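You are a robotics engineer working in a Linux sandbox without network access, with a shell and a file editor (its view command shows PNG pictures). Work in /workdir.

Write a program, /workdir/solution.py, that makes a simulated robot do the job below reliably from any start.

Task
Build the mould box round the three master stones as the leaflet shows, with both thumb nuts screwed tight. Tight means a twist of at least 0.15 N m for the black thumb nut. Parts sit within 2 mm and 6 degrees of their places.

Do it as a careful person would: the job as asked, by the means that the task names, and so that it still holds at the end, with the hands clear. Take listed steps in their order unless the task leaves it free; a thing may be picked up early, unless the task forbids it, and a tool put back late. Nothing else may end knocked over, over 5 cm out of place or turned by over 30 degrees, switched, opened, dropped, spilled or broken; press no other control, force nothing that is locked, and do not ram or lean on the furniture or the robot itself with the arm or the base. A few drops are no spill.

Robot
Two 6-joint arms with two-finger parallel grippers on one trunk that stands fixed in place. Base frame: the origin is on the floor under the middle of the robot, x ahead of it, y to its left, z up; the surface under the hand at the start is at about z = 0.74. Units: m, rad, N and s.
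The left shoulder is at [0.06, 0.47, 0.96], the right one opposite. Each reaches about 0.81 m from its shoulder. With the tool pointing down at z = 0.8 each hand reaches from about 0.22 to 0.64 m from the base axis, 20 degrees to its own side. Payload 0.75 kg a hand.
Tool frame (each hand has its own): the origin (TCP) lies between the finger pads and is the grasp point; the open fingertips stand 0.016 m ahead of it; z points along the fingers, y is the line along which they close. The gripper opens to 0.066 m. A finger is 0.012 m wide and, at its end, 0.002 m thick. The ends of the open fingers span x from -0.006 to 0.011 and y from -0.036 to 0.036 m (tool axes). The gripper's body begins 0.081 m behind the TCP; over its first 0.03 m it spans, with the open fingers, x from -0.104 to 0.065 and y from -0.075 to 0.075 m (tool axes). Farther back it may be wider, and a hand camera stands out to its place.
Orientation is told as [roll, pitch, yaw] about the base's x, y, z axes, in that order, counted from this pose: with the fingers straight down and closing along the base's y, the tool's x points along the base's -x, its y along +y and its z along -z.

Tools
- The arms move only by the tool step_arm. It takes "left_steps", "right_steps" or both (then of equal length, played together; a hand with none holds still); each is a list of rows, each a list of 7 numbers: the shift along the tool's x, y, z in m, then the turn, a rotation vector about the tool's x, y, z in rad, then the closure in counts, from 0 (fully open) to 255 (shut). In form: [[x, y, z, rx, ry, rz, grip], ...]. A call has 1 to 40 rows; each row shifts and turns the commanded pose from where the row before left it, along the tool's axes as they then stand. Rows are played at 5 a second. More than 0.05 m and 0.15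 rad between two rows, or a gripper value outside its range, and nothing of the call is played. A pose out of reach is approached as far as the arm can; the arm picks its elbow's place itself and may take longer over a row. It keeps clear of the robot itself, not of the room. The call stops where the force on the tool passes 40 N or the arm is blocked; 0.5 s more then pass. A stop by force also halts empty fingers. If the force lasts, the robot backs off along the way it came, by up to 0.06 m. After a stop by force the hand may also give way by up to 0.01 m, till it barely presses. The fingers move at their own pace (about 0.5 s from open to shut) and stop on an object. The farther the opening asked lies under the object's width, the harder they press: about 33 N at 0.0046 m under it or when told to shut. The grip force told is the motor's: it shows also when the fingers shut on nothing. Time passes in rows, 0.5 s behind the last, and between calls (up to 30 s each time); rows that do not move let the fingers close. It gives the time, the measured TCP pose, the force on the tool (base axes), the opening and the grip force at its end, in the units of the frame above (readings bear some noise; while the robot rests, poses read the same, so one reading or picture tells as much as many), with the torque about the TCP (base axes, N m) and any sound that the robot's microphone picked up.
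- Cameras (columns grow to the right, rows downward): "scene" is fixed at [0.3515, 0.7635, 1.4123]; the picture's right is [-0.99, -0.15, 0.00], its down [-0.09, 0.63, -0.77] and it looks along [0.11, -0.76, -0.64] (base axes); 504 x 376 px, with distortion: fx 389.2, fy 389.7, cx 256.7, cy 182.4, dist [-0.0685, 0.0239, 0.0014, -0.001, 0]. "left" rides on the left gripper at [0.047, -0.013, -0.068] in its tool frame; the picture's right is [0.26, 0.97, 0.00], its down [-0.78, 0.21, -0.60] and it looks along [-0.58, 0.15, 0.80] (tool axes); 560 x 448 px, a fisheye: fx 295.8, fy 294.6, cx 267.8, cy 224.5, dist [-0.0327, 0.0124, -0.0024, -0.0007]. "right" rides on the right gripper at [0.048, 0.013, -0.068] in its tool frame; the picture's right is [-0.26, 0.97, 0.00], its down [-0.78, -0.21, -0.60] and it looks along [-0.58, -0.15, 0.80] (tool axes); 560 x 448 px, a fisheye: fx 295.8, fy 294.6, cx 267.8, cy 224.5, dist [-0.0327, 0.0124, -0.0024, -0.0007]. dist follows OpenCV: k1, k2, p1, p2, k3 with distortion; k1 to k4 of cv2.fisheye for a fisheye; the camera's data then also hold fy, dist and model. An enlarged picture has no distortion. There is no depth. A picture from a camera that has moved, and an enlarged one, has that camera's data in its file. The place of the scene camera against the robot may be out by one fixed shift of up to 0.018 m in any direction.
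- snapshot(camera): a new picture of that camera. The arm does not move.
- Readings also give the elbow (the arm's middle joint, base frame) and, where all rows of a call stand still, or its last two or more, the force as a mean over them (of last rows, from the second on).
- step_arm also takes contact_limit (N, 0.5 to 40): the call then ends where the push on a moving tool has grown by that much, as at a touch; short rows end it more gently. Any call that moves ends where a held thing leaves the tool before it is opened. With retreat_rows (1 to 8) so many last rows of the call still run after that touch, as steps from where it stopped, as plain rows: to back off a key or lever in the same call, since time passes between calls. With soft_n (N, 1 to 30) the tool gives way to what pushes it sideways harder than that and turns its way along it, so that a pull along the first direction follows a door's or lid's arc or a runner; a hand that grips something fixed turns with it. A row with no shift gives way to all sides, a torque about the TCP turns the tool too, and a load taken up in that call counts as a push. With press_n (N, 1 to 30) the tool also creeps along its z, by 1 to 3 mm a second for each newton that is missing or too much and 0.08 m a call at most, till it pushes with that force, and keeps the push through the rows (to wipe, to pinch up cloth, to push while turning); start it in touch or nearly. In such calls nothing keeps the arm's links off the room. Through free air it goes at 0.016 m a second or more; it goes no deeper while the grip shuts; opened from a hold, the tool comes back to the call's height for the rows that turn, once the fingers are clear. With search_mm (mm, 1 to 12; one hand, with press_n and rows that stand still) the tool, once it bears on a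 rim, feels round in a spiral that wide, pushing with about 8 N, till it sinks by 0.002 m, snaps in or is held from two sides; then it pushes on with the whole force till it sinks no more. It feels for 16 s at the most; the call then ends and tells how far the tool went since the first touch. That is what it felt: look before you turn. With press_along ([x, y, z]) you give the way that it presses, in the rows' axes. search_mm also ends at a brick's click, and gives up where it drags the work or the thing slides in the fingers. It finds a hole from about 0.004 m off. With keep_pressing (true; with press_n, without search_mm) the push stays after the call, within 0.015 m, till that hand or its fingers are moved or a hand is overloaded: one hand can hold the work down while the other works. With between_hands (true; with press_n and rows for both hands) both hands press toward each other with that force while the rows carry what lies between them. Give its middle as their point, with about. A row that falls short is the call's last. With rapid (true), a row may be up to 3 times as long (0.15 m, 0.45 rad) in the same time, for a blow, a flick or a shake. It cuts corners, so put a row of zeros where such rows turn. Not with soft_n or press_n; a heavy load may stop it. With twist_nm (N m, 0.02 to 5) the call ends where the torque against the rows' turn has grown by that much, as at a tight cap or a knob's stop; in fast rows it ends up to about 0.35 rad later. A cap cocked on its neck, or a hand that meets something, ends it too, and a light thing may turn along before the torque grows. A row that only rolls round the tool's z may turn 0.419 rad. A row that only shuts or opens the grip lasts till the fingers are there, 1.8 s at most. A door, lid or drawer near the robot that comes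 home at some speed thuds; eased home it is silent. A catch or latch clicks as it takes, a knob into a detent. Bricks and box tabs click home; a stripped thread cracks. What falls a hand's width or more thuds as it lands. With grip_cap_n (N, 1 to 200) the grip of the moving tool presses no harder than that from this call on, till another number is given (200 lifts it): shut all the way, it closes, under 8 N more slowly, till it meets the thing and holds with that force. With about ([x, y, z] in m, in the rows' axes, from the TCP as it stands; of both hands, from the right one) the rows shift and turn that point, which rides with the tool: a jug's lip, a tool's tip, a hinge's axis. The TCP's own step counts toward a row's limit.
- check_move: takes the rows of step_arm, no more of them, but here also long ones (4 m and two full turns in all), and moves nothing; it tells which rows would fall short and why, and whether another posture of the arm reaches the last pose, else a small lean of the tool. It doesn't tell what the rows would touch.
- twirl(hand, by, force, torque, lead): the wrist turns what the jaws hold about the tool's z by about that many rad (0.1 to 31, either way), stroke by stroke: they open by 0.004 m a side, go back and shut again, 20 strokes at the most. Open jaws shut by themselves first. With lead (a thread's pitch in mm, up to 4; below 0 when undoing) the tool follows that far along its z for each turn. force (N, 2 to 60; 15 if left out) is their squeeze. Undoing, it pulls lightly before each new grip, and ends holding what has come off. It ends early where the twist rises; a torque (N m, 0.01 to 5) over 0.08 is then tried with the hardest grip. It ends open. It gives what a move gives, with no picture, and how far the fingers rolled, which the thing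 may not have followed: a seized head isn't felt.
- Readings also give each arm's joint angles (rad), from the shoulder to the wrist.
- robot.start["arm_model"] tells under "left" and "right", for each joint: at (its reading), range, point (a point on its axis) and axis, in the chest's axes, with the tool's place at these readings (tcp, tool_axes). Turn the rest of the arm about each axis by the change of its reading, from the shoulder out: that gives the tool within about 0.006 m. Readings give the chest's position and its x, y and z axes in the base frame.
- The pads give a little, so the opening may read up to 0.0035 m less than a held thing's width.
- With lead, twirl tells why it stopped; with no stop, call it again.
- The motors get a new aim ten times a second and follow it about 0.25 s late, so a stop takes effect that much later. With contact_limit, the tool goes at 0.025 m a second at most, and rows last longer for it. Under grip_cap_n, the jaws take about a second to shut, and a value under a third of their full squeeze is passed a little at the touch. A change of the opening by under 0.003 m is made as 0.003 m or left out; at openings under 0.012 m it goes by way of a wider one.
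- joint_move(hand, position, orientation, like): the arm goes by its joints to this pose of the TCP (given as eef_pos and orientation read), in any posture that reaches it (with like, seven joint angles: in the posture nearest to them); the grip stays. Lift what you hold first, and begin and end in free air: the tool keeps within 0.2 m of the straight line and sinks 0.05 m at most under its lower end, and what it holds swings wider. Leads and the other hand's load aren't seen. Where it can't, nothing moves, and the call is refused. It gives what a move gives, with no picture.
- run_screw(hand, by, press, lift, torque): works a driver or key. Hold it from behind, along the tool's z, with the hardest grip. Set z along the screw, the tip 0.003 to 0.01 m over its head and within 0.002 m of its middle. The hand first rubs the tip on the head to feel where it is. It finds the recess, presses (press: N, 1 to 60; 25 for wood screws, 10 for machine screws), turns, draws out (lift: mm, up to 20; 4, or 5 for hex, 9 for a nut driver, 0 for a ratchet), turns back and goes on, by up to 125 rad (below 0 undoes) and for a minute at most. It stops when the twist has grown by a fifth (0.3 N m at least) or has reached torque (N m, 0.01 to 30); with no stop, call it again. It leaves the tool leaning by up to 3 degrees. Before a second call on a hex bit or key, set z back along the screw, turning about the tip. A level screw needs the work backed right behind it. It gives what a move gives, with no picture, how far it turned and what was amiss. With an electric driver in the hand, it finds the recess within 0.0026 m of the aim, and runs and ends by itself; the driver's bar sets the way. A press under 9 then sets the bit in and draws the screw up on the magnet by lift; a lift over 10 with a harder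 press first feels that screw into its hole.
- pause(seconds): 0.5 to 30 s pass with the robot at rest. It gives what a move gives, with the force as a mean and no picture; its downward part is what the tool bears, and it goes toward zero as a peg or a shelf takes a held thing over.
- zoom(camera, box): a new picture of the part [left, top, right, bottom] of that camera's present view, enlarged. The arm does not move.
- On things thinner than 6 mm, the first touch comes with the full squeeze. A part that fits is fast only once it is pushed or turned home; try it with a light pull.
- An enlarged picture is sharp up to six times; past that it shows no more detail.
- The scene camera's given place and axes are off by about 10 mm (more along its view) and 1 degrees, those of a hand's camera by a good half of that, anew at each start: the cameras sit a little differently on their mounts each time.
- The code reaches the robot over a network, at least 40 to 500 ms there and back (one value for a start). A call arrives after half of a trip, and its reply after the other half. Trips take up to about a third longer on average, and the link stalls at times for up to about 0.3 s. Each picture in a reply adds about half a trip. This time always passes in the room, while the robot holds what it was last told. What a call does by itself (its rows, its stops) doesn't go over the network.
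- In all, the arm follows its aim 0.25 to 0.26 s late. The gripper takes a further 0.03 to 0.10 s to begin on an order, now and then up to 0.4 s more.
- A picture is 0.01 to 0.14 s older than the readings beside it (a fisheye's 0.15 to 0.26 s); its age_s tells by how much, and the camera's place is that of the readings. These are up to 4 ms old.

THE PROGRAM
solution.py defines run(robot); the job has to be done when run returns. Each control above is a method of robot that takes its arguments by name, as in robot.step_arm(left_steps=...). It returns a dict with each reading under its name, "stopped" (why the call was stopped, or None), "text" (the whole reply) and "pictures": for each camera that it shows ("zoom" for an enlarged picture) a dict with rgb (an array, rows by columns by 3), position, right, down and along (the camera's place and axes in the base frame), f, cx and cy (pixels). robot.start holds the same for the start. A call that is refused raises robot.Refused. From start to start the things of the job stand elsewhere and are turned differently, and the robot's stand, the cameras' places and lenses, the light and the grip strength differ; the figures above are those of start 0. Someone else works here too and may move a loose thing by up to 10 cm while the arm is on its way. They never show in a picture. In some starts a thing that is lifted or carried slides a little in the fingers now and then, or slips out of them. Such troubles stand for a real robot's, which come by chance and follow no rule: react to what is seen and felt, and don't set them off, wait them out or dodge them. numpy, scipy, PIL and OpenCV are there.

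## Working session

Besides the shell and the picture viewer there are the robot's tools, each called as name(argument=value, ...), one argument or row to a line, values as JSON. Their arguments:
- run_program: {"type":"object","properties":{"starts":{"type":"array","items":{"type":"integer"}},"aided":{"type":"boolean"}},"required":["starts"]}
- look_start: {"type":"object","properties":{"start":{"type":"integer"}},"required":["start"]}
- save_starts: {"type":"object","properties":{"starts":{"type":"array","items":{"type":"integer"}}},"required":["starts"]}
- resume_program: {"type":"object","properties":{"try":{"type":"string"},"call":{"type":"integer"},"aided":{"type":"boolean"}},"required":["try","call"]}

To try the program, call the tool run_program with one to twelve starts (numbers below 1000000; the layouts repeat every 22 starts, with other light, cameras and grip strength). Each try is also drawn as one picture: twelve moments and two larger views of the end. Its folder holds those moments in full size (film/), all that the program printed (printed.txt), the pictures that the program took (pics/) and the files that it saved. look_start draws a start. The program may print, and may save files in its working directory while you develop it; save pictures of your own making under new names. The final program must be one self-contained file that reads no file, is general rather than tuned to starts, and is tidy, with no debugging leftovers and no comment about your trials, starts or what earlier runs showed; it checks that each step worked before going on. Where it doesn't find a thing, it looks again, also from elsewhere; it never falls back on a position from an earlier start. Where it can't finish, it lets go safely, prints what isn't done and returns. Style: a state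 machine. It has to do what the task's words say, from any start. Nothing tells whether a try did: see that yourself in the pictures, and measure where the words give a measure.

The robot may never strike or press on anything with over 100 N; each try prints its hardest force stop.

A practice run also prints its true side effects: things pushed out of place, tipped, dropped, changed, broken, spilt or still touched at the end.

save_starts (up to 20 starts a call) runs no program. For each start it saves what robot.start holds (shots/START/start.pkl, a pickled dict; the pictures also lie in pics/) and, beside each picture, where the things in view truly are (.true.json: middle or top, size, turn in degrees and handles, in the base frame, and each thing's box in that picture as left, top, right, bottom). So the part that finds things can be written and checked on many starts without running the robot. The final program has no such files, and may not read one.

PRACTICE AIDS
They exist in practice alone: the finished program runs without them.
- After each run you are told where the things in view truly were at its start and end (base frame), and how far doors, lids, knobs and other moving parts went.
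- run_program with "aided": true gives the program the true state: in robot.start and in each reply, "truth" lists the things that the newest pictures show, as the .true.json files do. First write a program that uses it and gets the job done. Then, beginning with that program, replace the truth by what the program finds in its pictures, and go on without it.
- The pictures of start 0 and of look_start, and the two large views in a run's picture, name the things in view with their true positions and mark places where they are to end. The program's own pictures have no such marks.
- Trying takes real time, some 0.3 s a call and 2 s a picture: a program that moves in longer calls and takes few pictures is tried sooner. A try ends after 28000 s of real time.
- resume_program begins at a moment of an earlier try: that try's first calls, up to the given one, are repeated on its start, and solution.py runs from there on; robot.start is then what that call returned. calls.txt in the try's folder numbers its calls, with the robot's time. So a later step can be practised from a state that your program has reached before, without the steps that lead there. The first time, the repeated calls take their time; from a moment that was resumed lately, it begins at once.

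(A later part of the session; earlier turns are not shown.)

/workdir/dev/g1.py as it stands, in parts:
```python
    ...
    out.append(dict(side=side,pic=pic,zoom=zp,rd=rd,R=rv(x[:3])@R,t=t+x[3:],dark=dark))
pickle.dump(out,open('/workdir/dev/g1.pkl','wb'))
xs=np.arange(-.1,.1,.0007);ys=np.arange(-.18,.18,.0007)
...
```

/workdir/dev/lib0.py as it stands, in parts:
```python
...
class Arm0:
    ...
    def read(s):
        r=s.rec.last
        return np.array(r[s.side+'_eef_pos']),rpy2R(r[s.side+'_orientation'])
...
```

View /workdir/pics/m1.png

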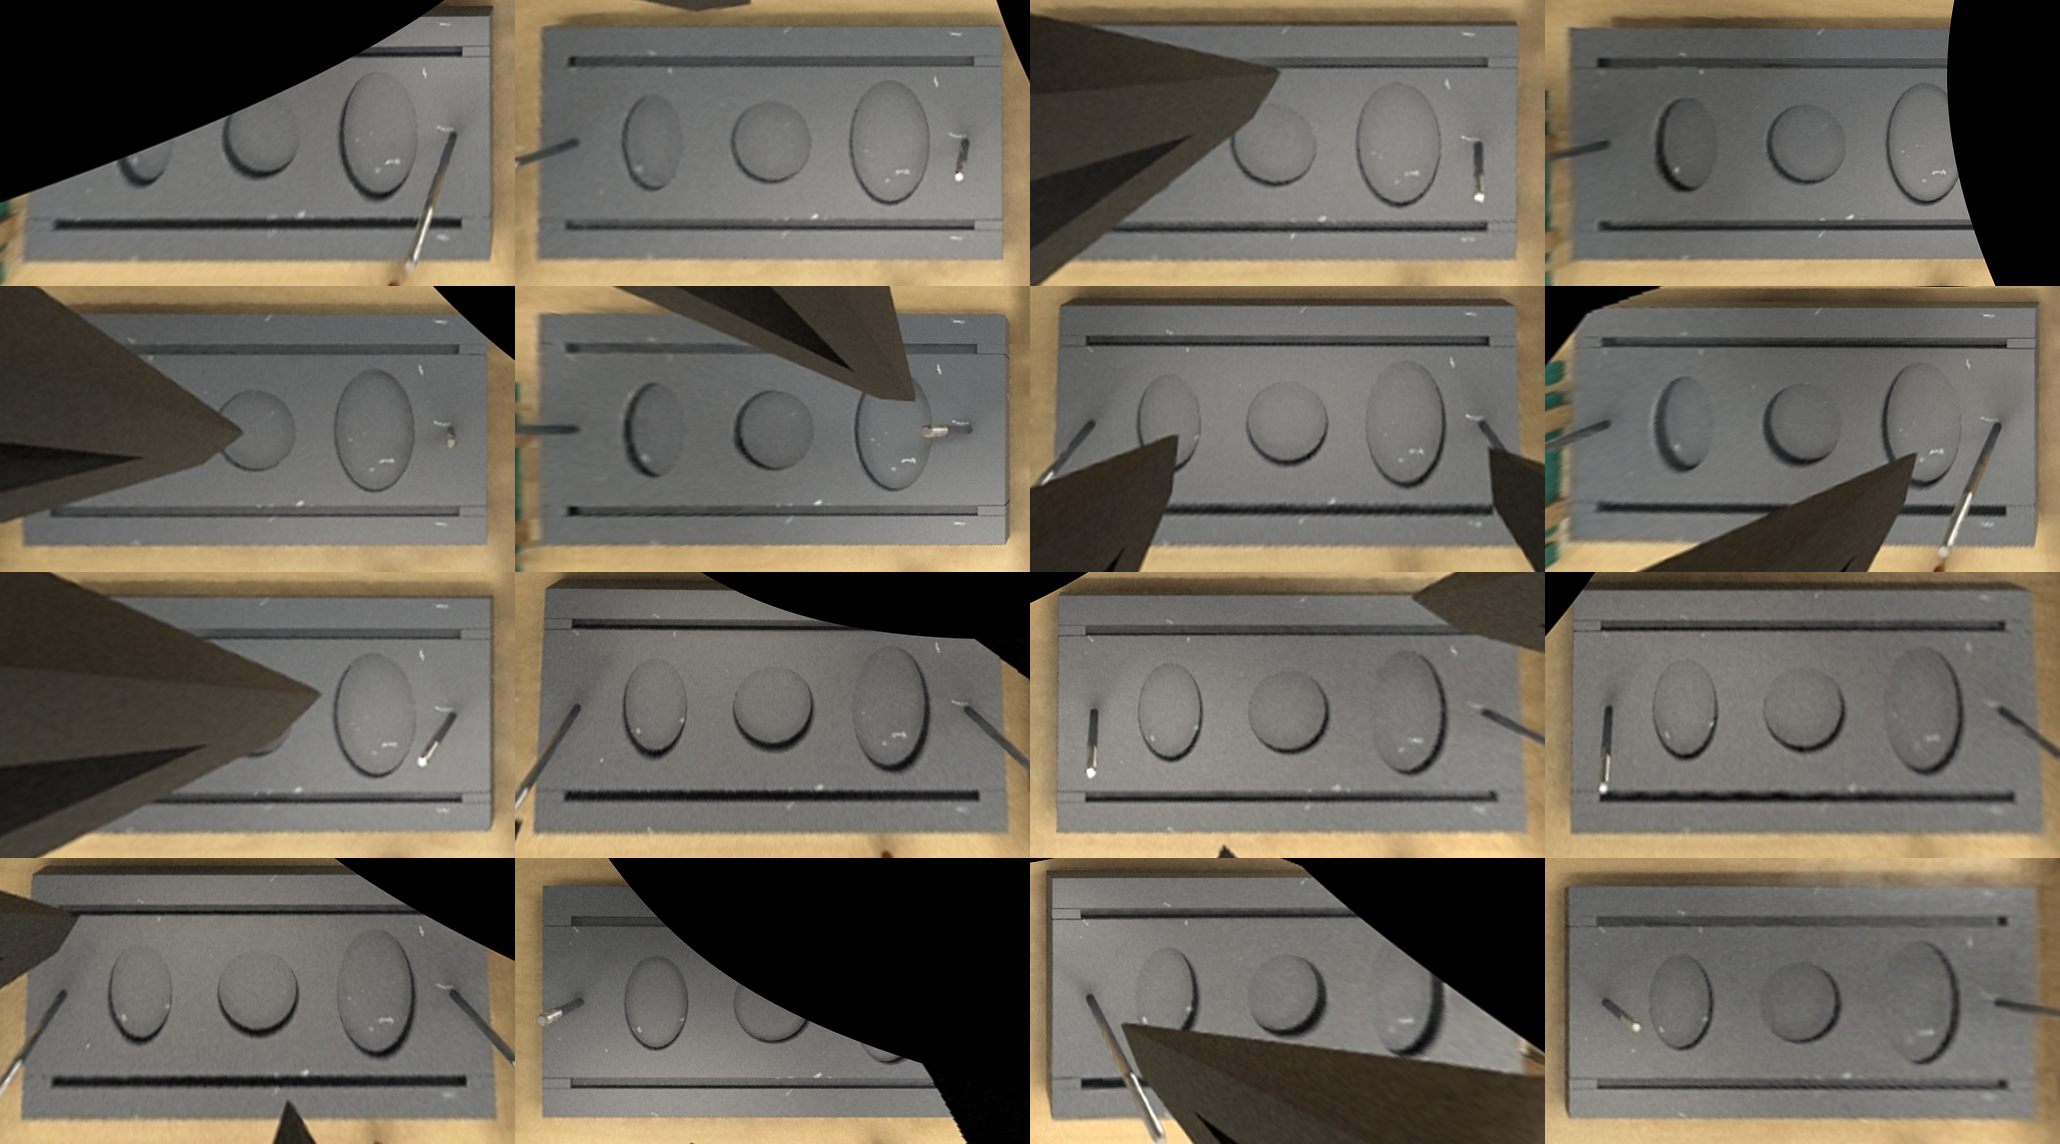

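```bash
mkdir -p /workdir/src; cd /workdir; cat > src/a_math.py <<'E'
import numpy as np
import cv2
from scipy.ndimage import gaussian_filter1d
from scipy.spatial import ConvexHull
from scipy.spatial.transform import Rotation

# ---------------------------------------------------------------- rigid motions

X, Y, Z = np.eye(3)
MM = 1e-3
DEG = np.pi / 180
TOOL_DOWN = np.diag([-1.0, 1.0, -1.0])


def rot(vector):
    """Rotation matrix of a rotation vector."""
    return cv2.Rodrigues(np.asarray(vector, float).reshape(3, 1))[0]


def rotvec(matrix):
    return Rotation.from_matrix(matrix).as_rotvec()


def pose(position=(0, 0, 0), rotation=None):
    T = np.eye(4)
    T[:3, 3] = position
    if rotation is not None:
        T[:3, :3] = rotation
    return T


def inv(T):
    return pose(-T[:3, :3].T @ T[:3, 3], T[:3, :3].T)


def apply(T, points):
    return np.asarray(points) @ T[:3, :3].T + T[:3, 3]


def shifted(T, shift):
    return pose(T[:3, 3] + shift, T[:3, :3])


def nudged(T, twist):
    """T shifted by twist[:3] and turned about its own origin by twist[3:], in outer axes."""
    return pose(T[:3, 3] + twist[:3], rot(twist[3:]) @ T[:3, :3])


def between(A, B):
    """The twist for which nudged(A, twist) is B."""
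    return np.r_[B[:3, 3] - A[:3, 3], rotvec(B[:3, :3] @ A[:3, :3].T)]


def unit(v):
    return v / (np.linalg.norm(v, axis=-1, keepdims=True) + 1e-12)


def norm(v):
    return float(np.linalg.norm(v))


def skew(v):
    return np.array([[0, -v[2], v[1]], [v[2], 0, -v[0]], [-v[1], v[0], 0.0]])


def lever(arm):
    """Carries a twist about one point over to a point that lies `arm` farther."""
    M = np.eye(6)
    M[:3, 3:] = -skew(arm)
    return M


def spread(shift, turn):
    """Covariance of a twist from standard deviations in mm and degrees."""
    return np.diag(np.r_[np.broadcast_to(shift, 3) * MM, np.broadcast_to(turn, 3) * DEG] ** 2)


def turned(cov, R):
    M = np.kron(np.eye(2), R)
    return M @ cov @ M.T


def heading(v):
    return float(np.arctan2(v[1], v[0]))


def wrap(angle, period=2 * np.pi):
    return (angle + period / 2) % period - period / 2


def tilt_of(T):
    return float(np.arccos(np.clip(T[2, 2], -1, 1)))


def orthonormal(M):
    U, _, V = np.linalg.svd(M)
    return U @ V

E
cat > src/c_vision.py <<'E'

# ---------------------------------------------------------------- pictures


class View:
    """One picture with its lens, and the pose of its camera as far as it is known."""

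    def __init__(self, picture, cam=None):
        self.rgb = np.asarray(picture["rgb"]).astype(np.float32)
        self.height, self.width = self.rgb.shape[:2]
        self.focal = np.array([picture["f"], picture.get("fy", picture["f"])], float)
        self.centre = np.array([picture["cx"], picture["cy"]], float)
        self.fisheye = picture.get("model") == "fisheye"
        self.dist = np.asarray(picture.get("dist", np.zeros(5)), float)
        axes = np.array([picture["right"], picture["down"], picture["along"]], float).T
        self.told = pose(picture["position"], orthonormal(axes))
        self.cam = self.told if cam is None else cam
        blank = (self.rgb.max(2) < 1).astype(np.uint8)
        blank = cv2.morphologyEx(blank, cv2.MORPH_OPEN, np.ones((5, 5), np.uint8))
        self.blind = cv2.dilate(blank, np.ones((9, 9), np.uint8)) > 0

    def project(self, points):
        x, y, z = apply(inv(self.cam), points).T
        k = self.dist
        if self.fisheye:
            r = np.hypot(x, y) + 1e-12
            angle = np.minimum(np.arctan2(r, z), 1.7)
            a = angle ** 2
            scale = angle * (1 + a * (k[0] + a * (k[1] + a * (k[2] + a * k[3])))) / r
            return np.stack([x * scale, y * scale], -1) * self.focal + self.centre
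        z = np.maximum(z, 1e-4)
        x, y = x / z, y / z
        a = np.minimum(x * x + y * y, 2.0)
        scale = 1 + a * (k[0] + a * (k[1] + a * k[4]))
        u = x * scale + 2 * k[2] * x * y + k[3] * (a + 2 * x * x)
        v = y * scale + 2 * k[3] * x * y + k[2] * (a + 2 * y * y)
        return np.stack([u, v], -1) * self.focal + self.centre

    def rays(self, pixels):
        """Unit directions, in the base frame, of the given pixels."""
        K = np.array([[self.focal[0], 0, self.centre[0]], [0, self.focal[1], self.centre[1]], [0, 0, 1]])
        pixels = np.asarray(pixels, float).reshape(-1, 1, 2)
        undistort = cv2.fisheye.undistortPoints if self.fisheye else cv2.undistortPoints
        flat = undistort(pixels, K, self.dist).reshape(-1, 2)
        return unit(np.c_[flat, np.ones(len(flat))]) @ self.cam[:3, :3].T

    def on_level(self, pixels, z):
        """Where the pixels' rays meet the level z."""
        rays, eye = self.rays(pixels), self.cam[:3, 3]
        return eye + rays * ((z - eye[2]) / np.minimum(rays[:, 2], -1e-3))[:, None]

    def shows(self, pixels, border=3):
        u, v = pixels.T
        inside = (u > border) & (u < self.width - 1 - border) & (v > border) & (v < self.height - 1 - border)
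        inside[inside] = ~self.blind[v[inside].astype(int), u[inside].astype(int)]
        return inside

    def sample(self, pixels):
        pixels = pixels.astype(np.float32)
        return cv2.remap(self.rgb, pixels[..., 0], pixels[..., 1], cv2.INTER_LINEAR, borderMode=cv2.BORDER_REPLICATE)


def cast(eye, rays, things):
    """First hit of each ray: its distance, its material and how far its face looks up."""
    depth = np.where(rays[:, 2] < -1e-3, (TABLE_Z - 0.02 - eye[2]) / np.minimum(rays[:, 2], -1e-3), 9.0)
    material = np.full(len(rays), WOOD)
    upward = np.ones(len(rays))
    for thing in things:
        R = thing.T[:3, :3]
        origin, local = (eye - thing.T[:3, 3]) @ R, rays @ R
        for solid in thing.shape.solids:
            offset = solid.middle - origin
            along = local @ offset
            near = np.flatnonzero(offset @ offset - np.maximum(along, 0) ** 2 < solid.radius ** 2)
            if not len(near):
                continue
            slope = local[near] @ solid.normals.T
            with np.errstate(divide="ignore", invalid="ignore"):
                meet = (solid.levels - solid.normals @ origin) / slope
            entries = np.where(slope < 0, meet, -np.inf)
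            face = entries.argmax(1)
            enter = entries[np.arange(len(near)), face]
            hit = (enter < np.where(slope >= 0, meet, np.inf).min(1)) & (enter > 0) & (enter < depth[near])
            depth[near[hit]] = enter[hit]
            material[near[hit]] = solid.material
            upward[near[hit]] = solid.normals[face[hit]] @ R[2]
    return depth, material, upward


def outline(points, eye):
    """Points and tangents along the outline of a convex cloud as seen from the eye."""
    ahead = unit(points.mean(0) - eye)
    across = unit(np.cross(ahead, X if abs(ahead[0]) < 0.8 else Y))
    offsets = points - eye
    flat = offsets @ np.c_[across, np.cross(ahead, across)] / np.maximum(offsets @ ahead, 1e-4)[:, None]
    corners = points[cv2.convexHull(flat.astype(np.float32), returnPoints=False).ravel()]
    return polyline(corners, closed=True)


def features(change):
    """Relative changes of red, green and blue as changes of brightness and two hues."""
    red, green, blue = np.moveaxis(change, -1, 0)
    return np.stack([(red + green + blue) / 3, red - green, blue - green], -1)


class Edges:
    """The edges of some things that a view should show, with the colour step due across each."""

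    def __init__(self, view, things, scene, spacing):
        eye = view.cam[:3, 3]
        points, tangents, marks, owner = [], [], [], []
        for index, thing in enumerate(things):
            shape, local_eye = thing.shape, apply(inv(thing.T), eye)
            groups = [(shape.points, shape.tangents, shape.marks)]
            for cloud in shape.clouds:
                p, t = outline(cloud, local_eye)
                groups.append((p, t, np.zeros_like(p)))
            for p, t, m in groups:
                points.append(apply(thing.T, p))
                tangents.append(t @ thing.T[:3, :3].T)
                marks.append(m @ thing.T[:3, :3].T)
                owner.append(np.full(len(p), index))
        points, tangents, marks, owner = map(np.concatenate, (points, tangents, marks, owner))
        pixels = view.project(points)
        along = view.project(points + tangents * 0.1) - pixels
        length = np.linalg.norm(along, axis=1) * 10
        steps = np.floor(np.cumsum(np.minimum(length, spacing)) / spacing + 1e-6)
        keep = view.shows(pixels) & (np.diff(steps, prepend=-1) > 0) & (length > 1e-3)
        self.count = 0
        if not keep.any():
            return
        points, marks, owner, pixels, along = points[keep], marks[keep], owner[keep], pixels[keep], unit(along[keep])
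        normal = along[:, ::-1] * [1, -1]
        rays = np.concatenate([unit(points - eye), view.rays(pixels - normal * 1.5), view.rays(pixels + normal * 1.5)])
        depth, material, upward = (a.reshape(3, -1) for a in cast(eye, rays, scene))
        distance = np.linalg.norm(points - eye, axis=1)
        step = LOOKS[material[2]] - LOOKS[material[1]]
        step[:, 0] += SHADE * (np.maximum(upward[2], 0) - np.maximum(upward[1], 0))
        side = np.sign(((view.project(points + marks * 1e-4) - pixels) * normal).sum(1))
        marked = marks.any(1) & (material[1] == material[2])
        step[marked, 0] = -0.5 * side[marked]
        seen = (depth[0] > distance - 2.5 * MM) & (depth[1:].min(0) > distance - 12 * MM)
        seen &= (material != UNKNOWN).all(0) & (np.linalg.norm(step * TRUST, axis=1) > 0.12)
        self.count = int(seen.sum())
        self.points, self.owner, self.pixels = points[seen], owner[seen], pixels[seen]
        self.normal, self.along, self.step = normal[seen], along[seen], step[seen]
        self.marked, self.material = marked[seen], material[1:, seen].T
        self.gradient = np.stack([((view.project(self.points + axis * 1e-5) - self.pixels) * self.normal).sum(1)
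                                  for axis in np.eye(3)], -1) / 1e-5

    def jacobian(self, pivot):
        """Pixels that each edge moves across itself for a twist of the things about the pivot."""
        return np.c_[self.gradient, np.cross(self.points - pivot, self.gradient)]

    def profile(self, view, reach, pitch):
        """How well the picture shows the due step, from 0 to 1, at offsets across each edge."""
        offsets = np.arange(-np.ceil(reach / pitch), np.ceil(reach / pitch) + 1) * pitch
        pixels = self.pixels[:, None] + self.normal[:, None] * offsets[None, :, None]
        colour = sum(view.sample(pixels + self.along[:, None] * k) for k in (-1.5, 0, 1.5)) / 3 + 10
        slope = gaussian_filter1d(colour, max(0.7 / pitch, 0.7), axis=1, order=1, mode="nearest") / pitch
        level = gaussian_filter1d(colour, 5 / pitch, axis=1, mode="nearest")
        change = features(slope / level) * TRUST * 3.2
        due = self.step * TRUST
        size = np.linalg.norm(due, axis=1)[:, None]
        match = np.einsum("nsc,nc->ns", change, due) / size
        fitting = np.maximum(match, 0) ** 2 / (np.linalg.norm(change, axis=2) + 0.02)
        strength = fitting / (0.06 + 0.25 * size)
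        strength *= view.shows(pixels.reshape(-1, 2), 1).reshape(strength.shape)
        return offsets, strength


def peaks(offsets, strength):
    """The three clearest steps along each profile: their offsets and their weights."""
    left, middle, right = strength[:, :-2], strength[:, 1:-1], strength[:, 2:]
    height = np.where((middle >= left) & (middle > right), middle, 0)
    order = np.argsort(-height, axis=1)[:, :4]
    left, middle, right, height = (np.take_along_axis(a, order, 1) for a in (left, middle, right, height))
    fine = 0.5 * (left - right) / np.minimum(left - 2 * middle + right, -1e-9)
    place = offsets[order + 1] + np.clip(fine, -0.5, 0.5) * (offsets[1] - offsets[0])
    weight = height ** 2 / (height ** 2 + 0.5) * (height / (height[:, :1] + 1e-9)) ** 0.5
    return place, weight


def settle(J, place, weight, mean, cov, start, widths, noise):
    """Pulls the edges to the steps near them, within narrowing widths, against a Gaussian prior."""
    prior, x = np.linalg.inv(cov), start
    for width in widths:
        miss = place - (J @ x)[:, None]
        pull = weight * np.exp(-0.5 * (miss / width) ** 2)
        share = pull / (pull.sum(1, keepdims=True) + 0.15)
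        w = share.sum(1) / max(noise, 1.5 * width) ** 2
        aim = (share * place).sum(1) / (share.sum(1) + 1e-9)
        info = J.T @ (J * w[:, None])
        x = np.linalg.solve(info + prior, J.T @ (w * aim) + prior @ mean)
    return x, info, pull.max(1)


class Fit:
    """Outcome of laying things' edges on a picture: the twist that does it, and how sure it is."""

    def __init__(self, twist, info=None, support=(), edges=None):
        self.twist, self.edges, self.support = twist, edges, np.asarray(support)
        self.info = np.zeros((6, 6)) if info is None else info
        self.count = len(self.support)
        self.score = float(self.support.mean()) if self.count else 0.0


EDGE_NOISE = 2.0


def fit_edges(view, things, carried, fixed, pivot, cov, spacing=5.0):
    """Finds the twist about the pivot that lays the things' edges on the picture's.

    The things in `carried` move along and those in `fixed` stay; both only hide edges.
    """
    twist, now = np.zeros(6), cov
    random = np.random.default_rng(0)
    result = Fit(twist)
    for round_ in range(6):
        motion = nudged(pose(pivot), twist) @ pose(-pivot)
        movers = [Thing(t.shape, motion @ t.T) for t in things]
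        scene = movers + [Thing(t.shape, motion @ t.T) for t in carried] + list(fixed)
        edges = Edges(view, movers, scene, spacing)
        if edges.count < 8:
            return Fit(twist)
        J = edges.jacobian(pivot + twist[:3])
        wander = np.percentile(np.sqrt(np.einsum("ni,ij,nj->n", J, now, J)), 85)
        reach = float(np.clip(3 * wander + 4, 6, 70))
        place, weight = peaks(*edges.profile(view, reach, 0.5 if reach < 12 else 1.0))
        starts = [np.zeros(6)]
        width = float(np.clip(wander / 3, 1.5, 7))
        if wander > 2.5:
            guesses = random.multivariate_normal(np.zeros(6), now * 1.5, 1500, method="eigh")
            few = slice(None, None, max(1, edges.count // 200))
            miss = place[few] - (guesses @ J[few].T)[:, :, None]
            merit = (weight[few] / (1 + (miss / width) ** 2)).max(2).sum(1)
            starts += list(guesses[np.argsort(-merit)[:10]])
        final = 0.8 if wander < 12 else 1.5
        widths = np.r_[np.geomspace(width * 1.3, final, 8), final, final]
        best = None
        for start in starts:
            x, info, support = settle(J, place, weight, -twist, cov, start, widths, EDGE_NOISE)
            total = twist + x
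            merit = support.sum() - total @ np.linalg.solve(cov, total) * max(0.3, edges.count / 400)
            if best is None or merit > best[0]:
                best = merit, x, info, support
        _, x, info, support = best
        twist = between(pose(pivot), nudged(nudged(pose(pivot), twist), x))
        result = Fit(twist, info, support, edges)
        moved = float(np.abs(J @ x).max())
        if moved < 0.7 and reach < 12:
            break
        now = np.linalg.inv(np.linalg.inv(now) * 4 + info / (1 + moved ** 2))
    return result

E
cat > src/b_shapes.py <<'E'

# ---------------------------------------------------------------- what the parts look like

WOOD, SLATE, WHITE, TEAL, STONE, ORANGE, BLACK, FINGER, UNKNOWN = range(9)
# Logarithms of brightness, red over green and blue over green, each against those of the wood.
LOOKS = np.array([[0, 0, 0], [-0.45, -0.24, 0.42], [0.25, -0.15, 0.27], [-0.45, -0.85, 0.30],
                  [-0.10, -0.16, 0.28], [-0.15, 0.40, -0.25], [-1.0, -0.18, 0.35], [-1.3, -0.12, 0.25], [0, 0, 0]])
SHADE = 0.45
TRUST = np.array([0.5, 1.0, 1.0])
TABLE_Z = 0.74


def polyline(corners, closed=False, pitch=1.0 * MM):
    """Points along a line through the corners, each with the stretch of line that it stands for."""
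    corners = np.asarray(corners, float)
    if closed:
        corners = np.vstack([corners, corners[:1]])
    legs = np.diff(corners, axis=0)
    counts = np.maximum(np.round(np.linalg.norm(legs, axis=1) / pitch).astype(int), 1)
    leg = np.repeat(np.arange(len(legs)), counts)
    share = (np.arange(len(leg)) - np.repeat(np.cumsum(counts) - counts, counts) + 0.5) / counts[leg]
    return corners[leg] + legs[leg] * share[:, None], legs[leg] / counts[leg, None]


def ring(a, b, z, count=48, centre=(0, 0)):
    angles = np.arange(count) * 2 * np.pi / count
    return np.c_[centre[0] + a * np.cos(angles), centre[1] + b * np.sin(angles), np.full(count, z)]


def box_corners(low, high):
    return np.array([[x, y, z] for x in (low[0], high[0]) for y in (low[1], high[1]) for z in (low[2], high[2])], float)


class Solid:
    """A convex piece of one material."""

    def __init__(self, corners, material):
        faces = np.unique(np.round(ConvexHull(corners).equations, 7), axis=0)
        self.normals, self.levels, self.material = faces[:, :3], -faces[:, 3] - 0.05 * MM, material
        self.corners = corners
        self.middle = (corners.min(0) + corners.max(0)) / 2
        self.radius = np.linalg.norm(corners - self.middle, axis=1).max()


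class Shape:
    """Convex pieces that hide things, and the edges and round outlines that show in pictures."""

    def __init__(self):
        self.solids, self.clouds = [], []
        self.points, self.tangents, self.marks = np.zeros((3, 0, 3))

    def box(self, low, high, material):
        self.solids.append(Solid(box_corners(low, high), material))

    def line(self, corners, closed=False, hollow=0):
        """An edge; with `hollow`, the rim of a dark hollow on that side (1: left, seen from above)."""
        points, tangents = polyline(corners, closed)
        self.points = np.vstack([self.points, points])
        self.tangents = np.vstack([self.tangents, tangents])
        self.marks = np.vstack([self.marks, hollow * unit(np.cross(Z, tangents))])

    def block(self, low, high, material):
        self.box(low, high, material)
        corners = box_corners(low, high)
        for i in range(8):
            for bit in (1, 2, 4):
                if not i & bit:
                    self.line(corners[[i, i | bit]])

    def round(self, rings, material, centre=(0, 0), outlined=True):
        """A convex body through rings (half width in x, half width in y, height)."""
        self.solids.append(Solid(np.vstack([ring(*r, 16, centre) for r in rings]), material))
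        if outlined:
            self.clouds.append(np.vstack([ring(*r, 64, centre) for r in rings]))


class Thing:
    """A shape at a pose."""

    def __init__(self, shape, T):
        self.shape, self.T = shape, T

E
cat > dev/load.py <<'E'
import sys,pickle,glob,time; sys.path.insert(0,'/workdir/dev')
for _f in sorted(glob.glob('/workdir/src/[a-y]_*.py')): exec(compile(open(_f).read(),_f,'exec'))
np.set_printoptions(linewidth=200,suppress=True,precision=3)
def draw(view,edges=None,support=None,scale=1,im=None):
    if im is None:
        im=np.clip(view.rgb,0,255).astype(np.uint8).copy()
        if scale!=1: im=cv2.resize(im,None,fx=scale,fy=scale,interpolation=cv2.INTER_CUBIC)
    if edges is not None and edges.count:
        for i,p in enumerate(edges.pixels):
            s=1 if support is None else support[i]
            c=(0,255,0) if s>0.4 else (255,255,0) if s>0.15 else (255,0,0)
            cv2.circle(im,tuple(int(round(16*((v+.5)*scale-.5))) for v in p),12,c,-1,cv2.LINE_AA,4)
    return im
def tile(ims,cols,f='/workdir/pics/m1.png',scale=1,labels=None):
    H=max(i.shape[0] for i in ims);W=max(i.shape[1] for i in ims)
    out=np.zeros(((len(ims)+cols-1)//cols*H,min(cols,len(ims))*W,3),np.uint8)
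    for k,i in enumerate(ims):
        out[k//cols*H:k//cols*H+i.shape[0],k%cols*W:k%cols*W+i.shape[1]]=i
        if labels: cv2.putText(out,str(labels[k]),(k%cols*W+4,k//cols*H+18),0,0.55,(255,0,255),2)
    if scale!=1: out=cv2.resize(out,None,fx=scale,fy=scale,interpolation=cv2.INTER_AREA)
    cv2.imwrite(f,out[...,::-1])
E
cat > dev/g2.py <<'E'
exec(open('/workdir/dev/load.py').read())
D=pickle.load(open('/workdir/dev/g1.pkl','rb'))
G=dict(H=16,gx=57,gw=7.5,gl=141,ry=83,ry2=83,a1=42.5,b1=27.5,a2=28,a3=33,b3=22,sy=138,sr=3,hx=80,hy=160)
def base_shape(G):
    g={k:v*MM for k,v in G.items()}
    s=Shape(); s.block([-g['hx'],-g['hy'],-g['H']],[g['hx'],g['hy'],0],SLATE)
    for sg in(1,-1):
        x0,x1=sg*g['gx']-g['gw']/2,sg*g['gx']+g['gw']/2; l=g['gl']
        s.line([[x0,-l,0],[x1,-l,0],[x1,l,0],[x0,l,0]],True,1)
        s.round([(g['sr'],g['sr'],0),(g['sr'],g['sr'],0.072-g['H'])],UNKNOWN,(0,sg*g['sy']),False)
    for a,b,y in((g['a1'],g['b1'],g['ry']),(g['a2'],g['a2'],0),(g['a3'],g['b3'],-g['ry2'])):
        s.line(ring(a,b,0,96,(0,y)),True,1)
    return s
def fingermask(v):
    lum=cv2.GaussianBlur(v.rgb.mean(2),(0,0),1)
    d=cv2.morphologyEx((lum<np.percentile(lum,80)*0.42).astype(np.uint8),cv2.MORPH_OPEN,np.ones((13,13)))
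    return cv2.dilate(d,np.ones((15,15)))>0
if __name__=='__main__':
    S=base_shape(G); ims=[]
    for o in D:
        v=View(o['pic'],pose(o['t']+[0,0,0.765],o['R'])); v.blind|=fingermask(v)
        t0=time.time()
        th=[Thing(S,pose([0,0,0.765]))]; eye=v.cam[:3,3].copy()
        f=fit_edges(v,th,[],[],eye,spread(5,1.5))
        v.cam=inv(nudged(pose(eye),f.twist)@pose(-eye))@v.cam
        o['cam']=v.cam
        print('%.2f'%(time.time()-t0),f.count,'%.2f'%f.score,f.twist*[1e3,1e3,1e3,57,57,57])
        ims.append(draw(v,f.edges,f.support))
    pickle.dump(D,open('/workdir/dev/g2.pkl','wb'))
    tile(ims[::5][:9],3)
E
cd dev; python3 g2.py | awk 'NR%3==0'
```

```text
0.05 337 0.63 [-10.105  -4.503   3.859   1.133  -0.742   0.353]
0.04 427 0.63 [ 6.564  3.063 17.813 -0.504  2.882 -0.197]
0.04 311 0.69 [-17.26    5.105   6.745   0.472  -1.019   0.538]
0.04 470 0.67 [-12.766   3.083   2.914   0.359  -1.191   0.261]
0.05 331 0.70 [-14.333   3.82   -0.337  -0.043  -1.627  -0.1  ]
0.04 328 0.67 [-0.448  5.908  0.888 -0.333  0.072  0.139]
0.04 439 0.55 [ 1.613 -2.593  0.79   0.504  0.357  0.411]
0.04 435 0.71 [-20.101   1.36  -12.602  -0.015  -3.007  -0.177]
0.04 430 0.54 [ 3.385  1.703  2.856 -0.327  0.756 -0.153]
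0.05 352 0.65 [-3.438  2.067  8.323 -0.224  0.407 -0.119]
0.04 125 0.32 [-2.93   1.39   1.64   2.117  0.035  2.674]
0.04 424 0.69 [-22.19    3.959  -7.085  -0.494  -2.732  -0.457]
0.04 507 0.59 [-2.575 -0.637  0.569 -0.035 -0.458 -0.041]
0.05 379 0.60 [ 1.293  3.5    4.384 -0.476  0.302 -0.201]
0.04 457 0.67 [-12.094  -0.338  -1.647  -0.12   -1.811  -0.008]
0.04 430 0.69 [-10.295   1.505   7.079  -0.115  -0.383   0.084]
0.05 350 0.45 [-2.836 -2.659  5.967  0.147 -0.163  0.118]
```

View /workdir/pics/m1.png

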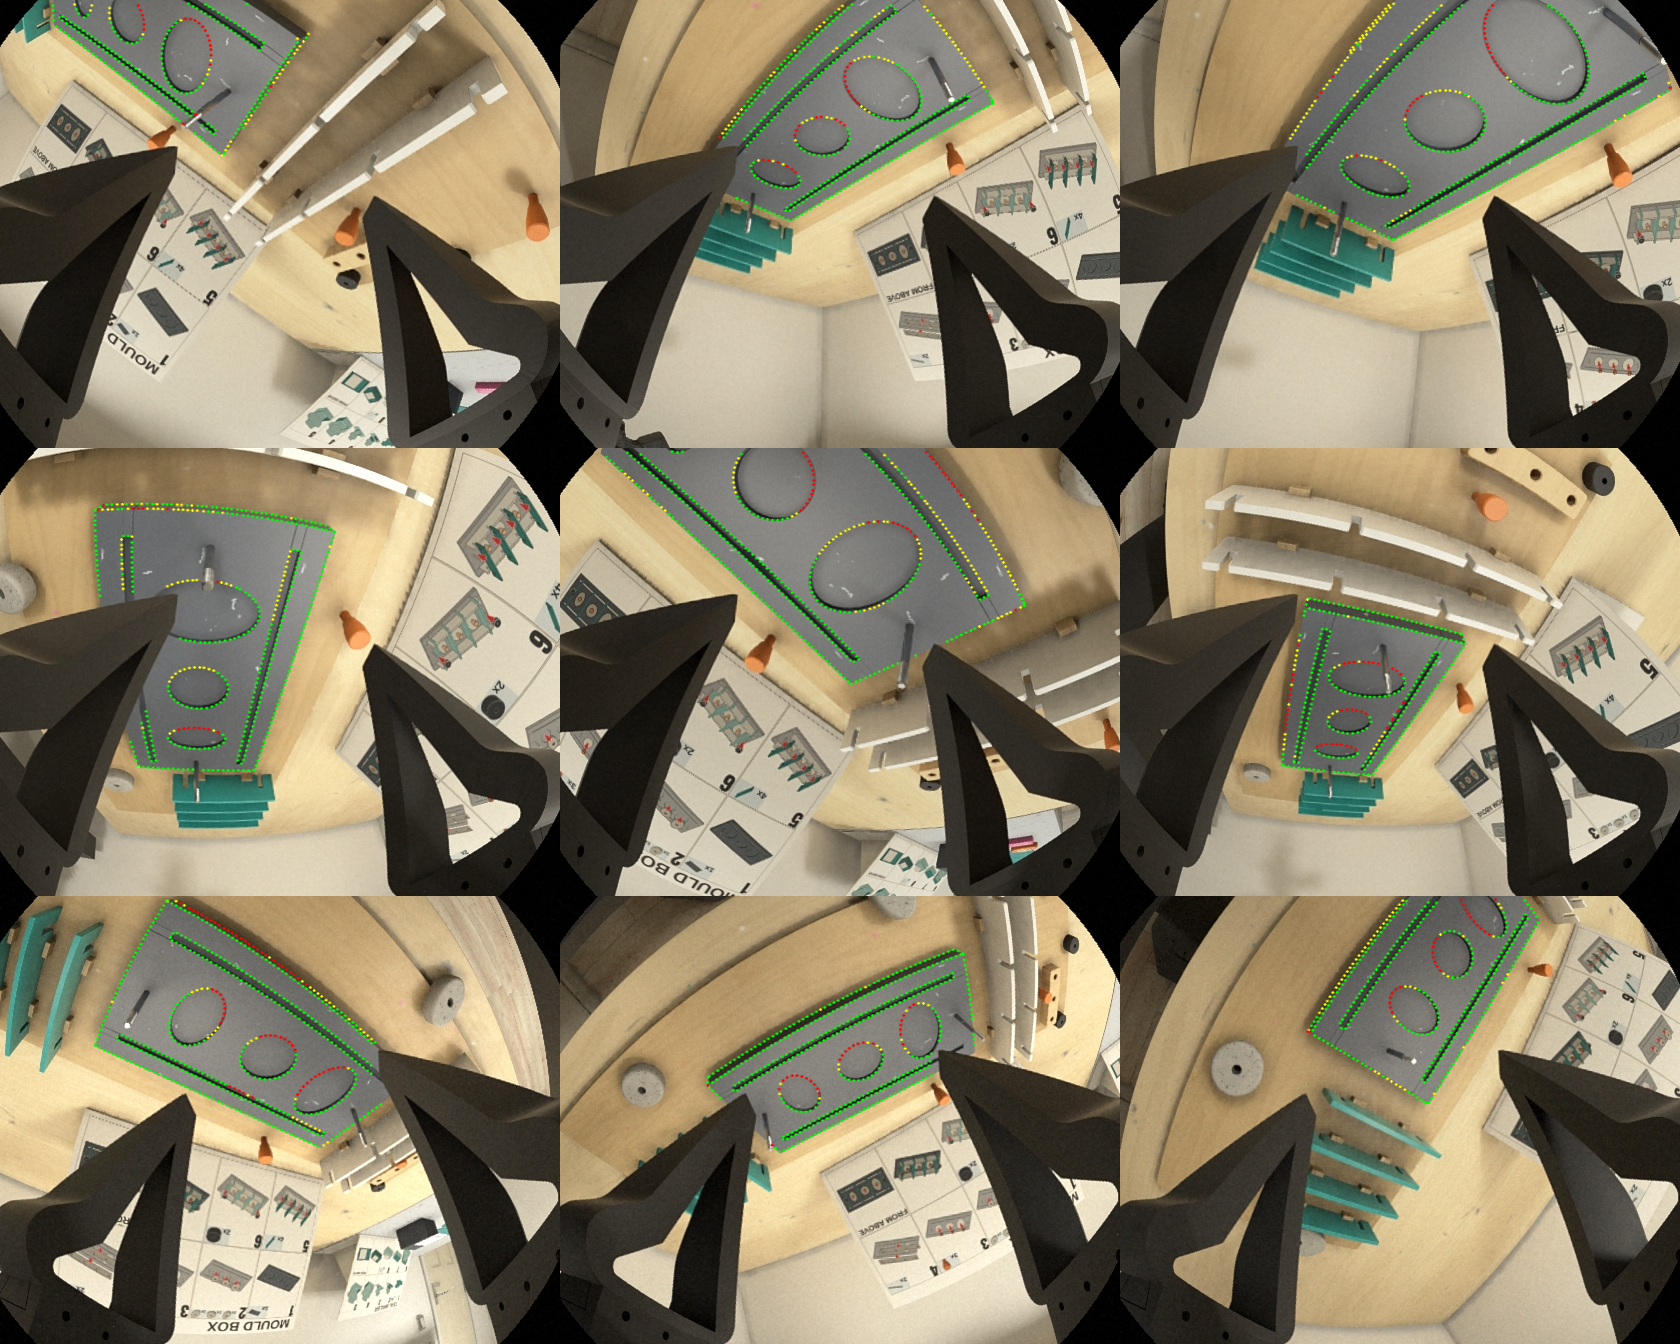

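```bash
cd /workdir; cat > dev/ba.py <<'E'
def ba(views,build,G,free,iters=4,width=0.8,posecov=None,verbose=True,fixpose=False):
    """build(G)->(things,others). views have .cam; returns G"""
    G=dict(G)
    for it in range(iters):
        things,others=build(G); pert=[]
        for k in free:
            g=dict(G); g[k]+=1e-3; pert.append(build(g)[0])
        H=np.eye(len(free))/3**2; b=np.zeros(len(free)); back=[]; sc=[]
        for v in views:
            e=Edges(v,things,things+others,4.0)
            if e.count<20: back.append(None); continue
            eye=v.cam[:3,3]
            def allpts(ths):
                out=[]
                for t in ths:
                    out.append(apply(t.T,t.shape.points))
                    for c in t.shape.clouds: out.append(apply(t.T,outline(c,apply(inv(t.T),eye))[0]))
                return np.concatenate(out)
            A=allpts(things)
            from scipy.spatial import cKDTree
            idx=cKDTree(A).query(e.points)[1]
            Jg=np.zeros((e.count,len(free)))
            for j,p in enumerate(pert):
                B=allpts(p)
                if len(B)==len(A):
                    d=(B[idx]-A[idx])/1e-3; d[np.linalg.norm(d,axis=1)>0.02]=0
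                    Jg[:,j]=(d*e.gradient).sum(1)
            Jp=e.jacobian(eye)
            w0=width*(3 if it<iters-3 else 1.5 if it<iters-2 else 1)
            place,weight=peaks(*e.profile(v,max(6,4*w0),0.5))
            pull=weight*np.exp(-.5*(place/w0)**2); share=pull/(pull.sum(1,keepdims=True)+0.15)
            w=share.sum(1)*pull.max(1); aim=(share*place).sum(1)/(share.sum(1)+1e-9)
            Hp=Jp.T@(Jp*w[:,None])+np.linalg.inv(spread(2,.5))*(1e8 if fixpose else 1); Hpg=Jp.T@(Jg*w[:,None]); bp=Jp.T@(w*aim)
            Hi=np.linalg.inv(Hp)
            H+=Jg.T@(Jg*w[:,None])-Hpg.T@Hi@Hpg; b+=Jg.T@(w*aim)-Hpg.T@Hi@bp
            back.append((Hi,Hpg,bp)); v.edges=e; v.support=pull.max(1); v.info=Hp; sc.append((pull.max(1).mean(),np.sqrt((w*aim**2).sum()/w.sum())))
        dg=np.linalg.solve(H,b) if free else np.zeros(0)
        for k,d in zip(free,dg): G[k]+=d
        for v,x in zip(views,back):
            if x is None: continue
            tw=x[0]@(x[2]-x[1]@dg); eye=v.cam[:3,3].copy()
            v.cam=inv(nudged(pose(eye),tw)@pose(-eye))@v.cam
        if verbose: print(it,np.mean(sc,0),np.abs(dg).max() if free else 0)
    if free: print({k:round(float(G[k]),2) for k in free}); print('sd',np.sqrt(np.diag(np.linalg.inv(H))))
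    return G
E
cat > dev/g3.py <<'E'
from g2 import *
exec(open('/workdir/dev/ba.py').read())
D=pickle.load(open('/workdir/dev/g2.pkl','rb'))
S=base_shape(G); views=[]
for o in D:
    v=View(o['pic'],o['cam']); v.blind|=fingermask(v); z=View(o['zoom'],o['cam'])
    # finger mask for the zoom from the fisheye's
    uu,vv=np.meshgrid(np.arange(560),np.arange(560)); px=v.project(z.cam[:3,3]+z.rays(np.c_[uu.ravel(),vv.ravel()])).astype(int)
    z.blind=v.blind[np.clip(px[:,1],0,447),np.clip(px[:,0],0,559)].reshape(560,560)
    o['v']=v;o['z']=z
    views+= [v,z]
build=lambda G:([Thing(base_shape(G),pose([0,0,0.765]))],[])
free=['H','gx','gw','gl','ry','ry2','a1','b1','a2','a3','b3']
G1=ba([o['z'] for o in D],build,G,free,7)
G2=ba([o['v'] for o in D],build,G1,free,5)
for o in D: o['cam']=o['v'].cam;o['zcam']=o['z'].cam;o['vb']=o['v'].blind;o['zb']=o['z'].blind; o['sc']=(o['v'].support.mean(),len(o['v'].support),o['z'].support.mean() if hasattr(o['z'],'support') else 0)
d=np.array([between(o['cam'],o['zcam']) for o in D])*[1e3,1e3,1e3,57,57,57]; print(np.median(d,0),np.median(np.abs(d),0))
for o in D: del o['v'],o['z']
pickle.dump(D,open('/workdir/dev/g3.pkl','wb'))
print(np.array([o['sc'] for o in D]).T)
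E
cd dev; python3 g3.py
```

```text
0 [0.664 0.984] 0.8507672428273387
1 [0.692 0.725] 0.14611296996440723
2 [0.694 0.709] 0.029408429848345394
3 [0.695 0.705] 0.012682731217427703
4 [0.618 0.579] 0.06890382514107522
5 [0.544 0.487] 0.10100932452521764
6 [0.554 0.456] 0.0936418689520033
{'H': 15.18, 'gx': 57.0, 'gw': 7.5, 'gl': 140.67, 'ry': 82.04, 'ry2': 81.93, 'a1': 42.91, 'b1': 27.44, 'a2': 28.14, 'a3': 33.55, 'b3': 22.28}
sd [0.054 3.    3.    0.043 0.03  0.033 0.04  0.025 0.022 0.046 0.029]
0 [0.742 0.603] 0.45730661691206026
1 [0.746 0.565] 0.048425530237741016
2 [0.697 0.473] 0.1606056557495449
3 [0.644 0.413] 0.04737962032948235
4 [0.648 0.396] 0.025983402227288895
{'H': 14.91, 'gx': 57.0, 'gw': 7.5, 'gl': 140.7, 'ry': 81.91, 'ry2': 81.89, 'a1': 42.74, 'b1': 27.69, 'a2': 28.01, 'a3': 33.02, 'b3': 22.34}
sd [0.12  3.    3.    0.088 0.059 0.064 0.076 0.055 0.041 0.088 0.06 ]
[ 0.691 -0.224  0.197  0.023  0.193 -0.002] [0.984 0.628 0.868 0.132 0.265 0.075]
[[  0.706   0.586   0.655   0.631   0.578   0.679   0.674   0.649   0.715   0.605   0.62    0.672   0.624   0.687   0.686   0.596   0.63    0.678   0.701   0.694   0.618   0.573   0.74    0.752
    0.676   0.66    0.575   0.73    0.605   0.687   0.644   0.601   0.33    0.708   0.723   0.727   0.706   0.674   0.61    0.615   0.669   0.628   0.569   0.633   0.697   0.632   0.684   0.709
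    0.667   0.603   0.459   0.705]
 [342.    476.    419.    503.    319.    534.    406.    490.    388.    496.    606.    587.    419.    348.    413.    534.    699.    410.    617.    317.    551.    539.    632.    542.
  339.    423.    537.    567.    473.    439.    612.    444.    155.    548.    543.    527.    606.    494.    634.    391.    458.    477.    324.    478.    567.    498.    486.    538.
  437.    454.    439.    478.   ]
 [  0.525   0.475   0.603   0.59    0.504   0.617   0.643   0.524   0.722   0.516   0.525   0.609   0.516   0.581   0.579   0.449   0.466   0.647   0.619   0.669   0.37    0.418   0.631   0.714
    0.547   0.645   0.431   0.592   0.516   0.571   0.567   0.489   0.279   0.674   0.545   0.698   0.604   0.574   0.507   0.484   0.529   0.512   0.429   0.575   0.585   0.564   0.546   0.61
    0.599   0.528   0.454   0.672]]
```

```bash
cd /workdir/dev; cat > g4.py <<'E'
from g2 import *
D=pickle.load(open('/workdir/dev/g3.pkl','rb'))
def best(c,n,key,k=3):
    sc=[]
    for o in D:
        v=View(o[key],o['cam' if key=='pic' else 'zcam']); v.blind|=o['vb' if key=='pic' else 'zb']
        e=v.cam[:3,3]-c; pts=c+np.outer(np.linspace(-.06,.06,9),np.cross(n,Z) if abs(n[2])<.5 else X)
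        sc.append((v.shows(v.project(pts)).mean()*(unit(e)@n)/norm(e)*v.focal[0],v))
    sc.sort(key=lambda s:-s[0]); return [s[1] for s in sc[:k]]
def orth(v,c,u,w,us,ws,res=0.25e-3):
    a=np.arange(*us,res);b=np.arange(*ws,res)[::-1]
    P=c+a[None,:,None]*u+b[:,None,None]*w
    px=v.project(P.reshape(-1,3)).reshape(P.shape[:2]+(2,)).astype(np.float32)
    im=np.clip(cv2.remap(v.rgb,px[...,0],px[...,1],cv2.INTER_CUBIC),0,255).astype(np.uint8)
    for x in np.arange(np.ceil(us[0]/.01),us[1]/.01):
        i=int(round((x*.01-us[0])/res)); cv2.line(im,(i,0),(i,8),(255,0,0)); cv2.putText(im,str(int(x*10)),(i-8,20),0,.33,(255,0,0))
    for x in np.arange(np.ceil(ws[0]/.01),ws[1]/.01):
        i=len(b)-1-int(round((x*.01-ws[0])/res)); cv2.line(im,(0,i),(8,i),(255,0,0)); cv2.putText(im,str(int(x*10)),(10,i+3),0,.33,(255,0,0))
    return im
if __name__=='__main__':
    ims=[]
    c=np.array([-0.02,0.202,0.750])
    ims+=[orth(v,c,X,Z,(-.15,.15),(-.005,.06)) for v in best(c+Z*.03,-Y,'pic',3)]
    c=np.array([0.04,-0.202,0.750])
    ims+=[np.hstack([orth(v,c,X,Z,(-.08,.08),(-.005,.06)) for v in best(c+Z*.03,Y,key,2)]) for key in('pic','zoom')]
    tile(ims,1)
E
python3 g4.py
```

```text
(no output)
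```

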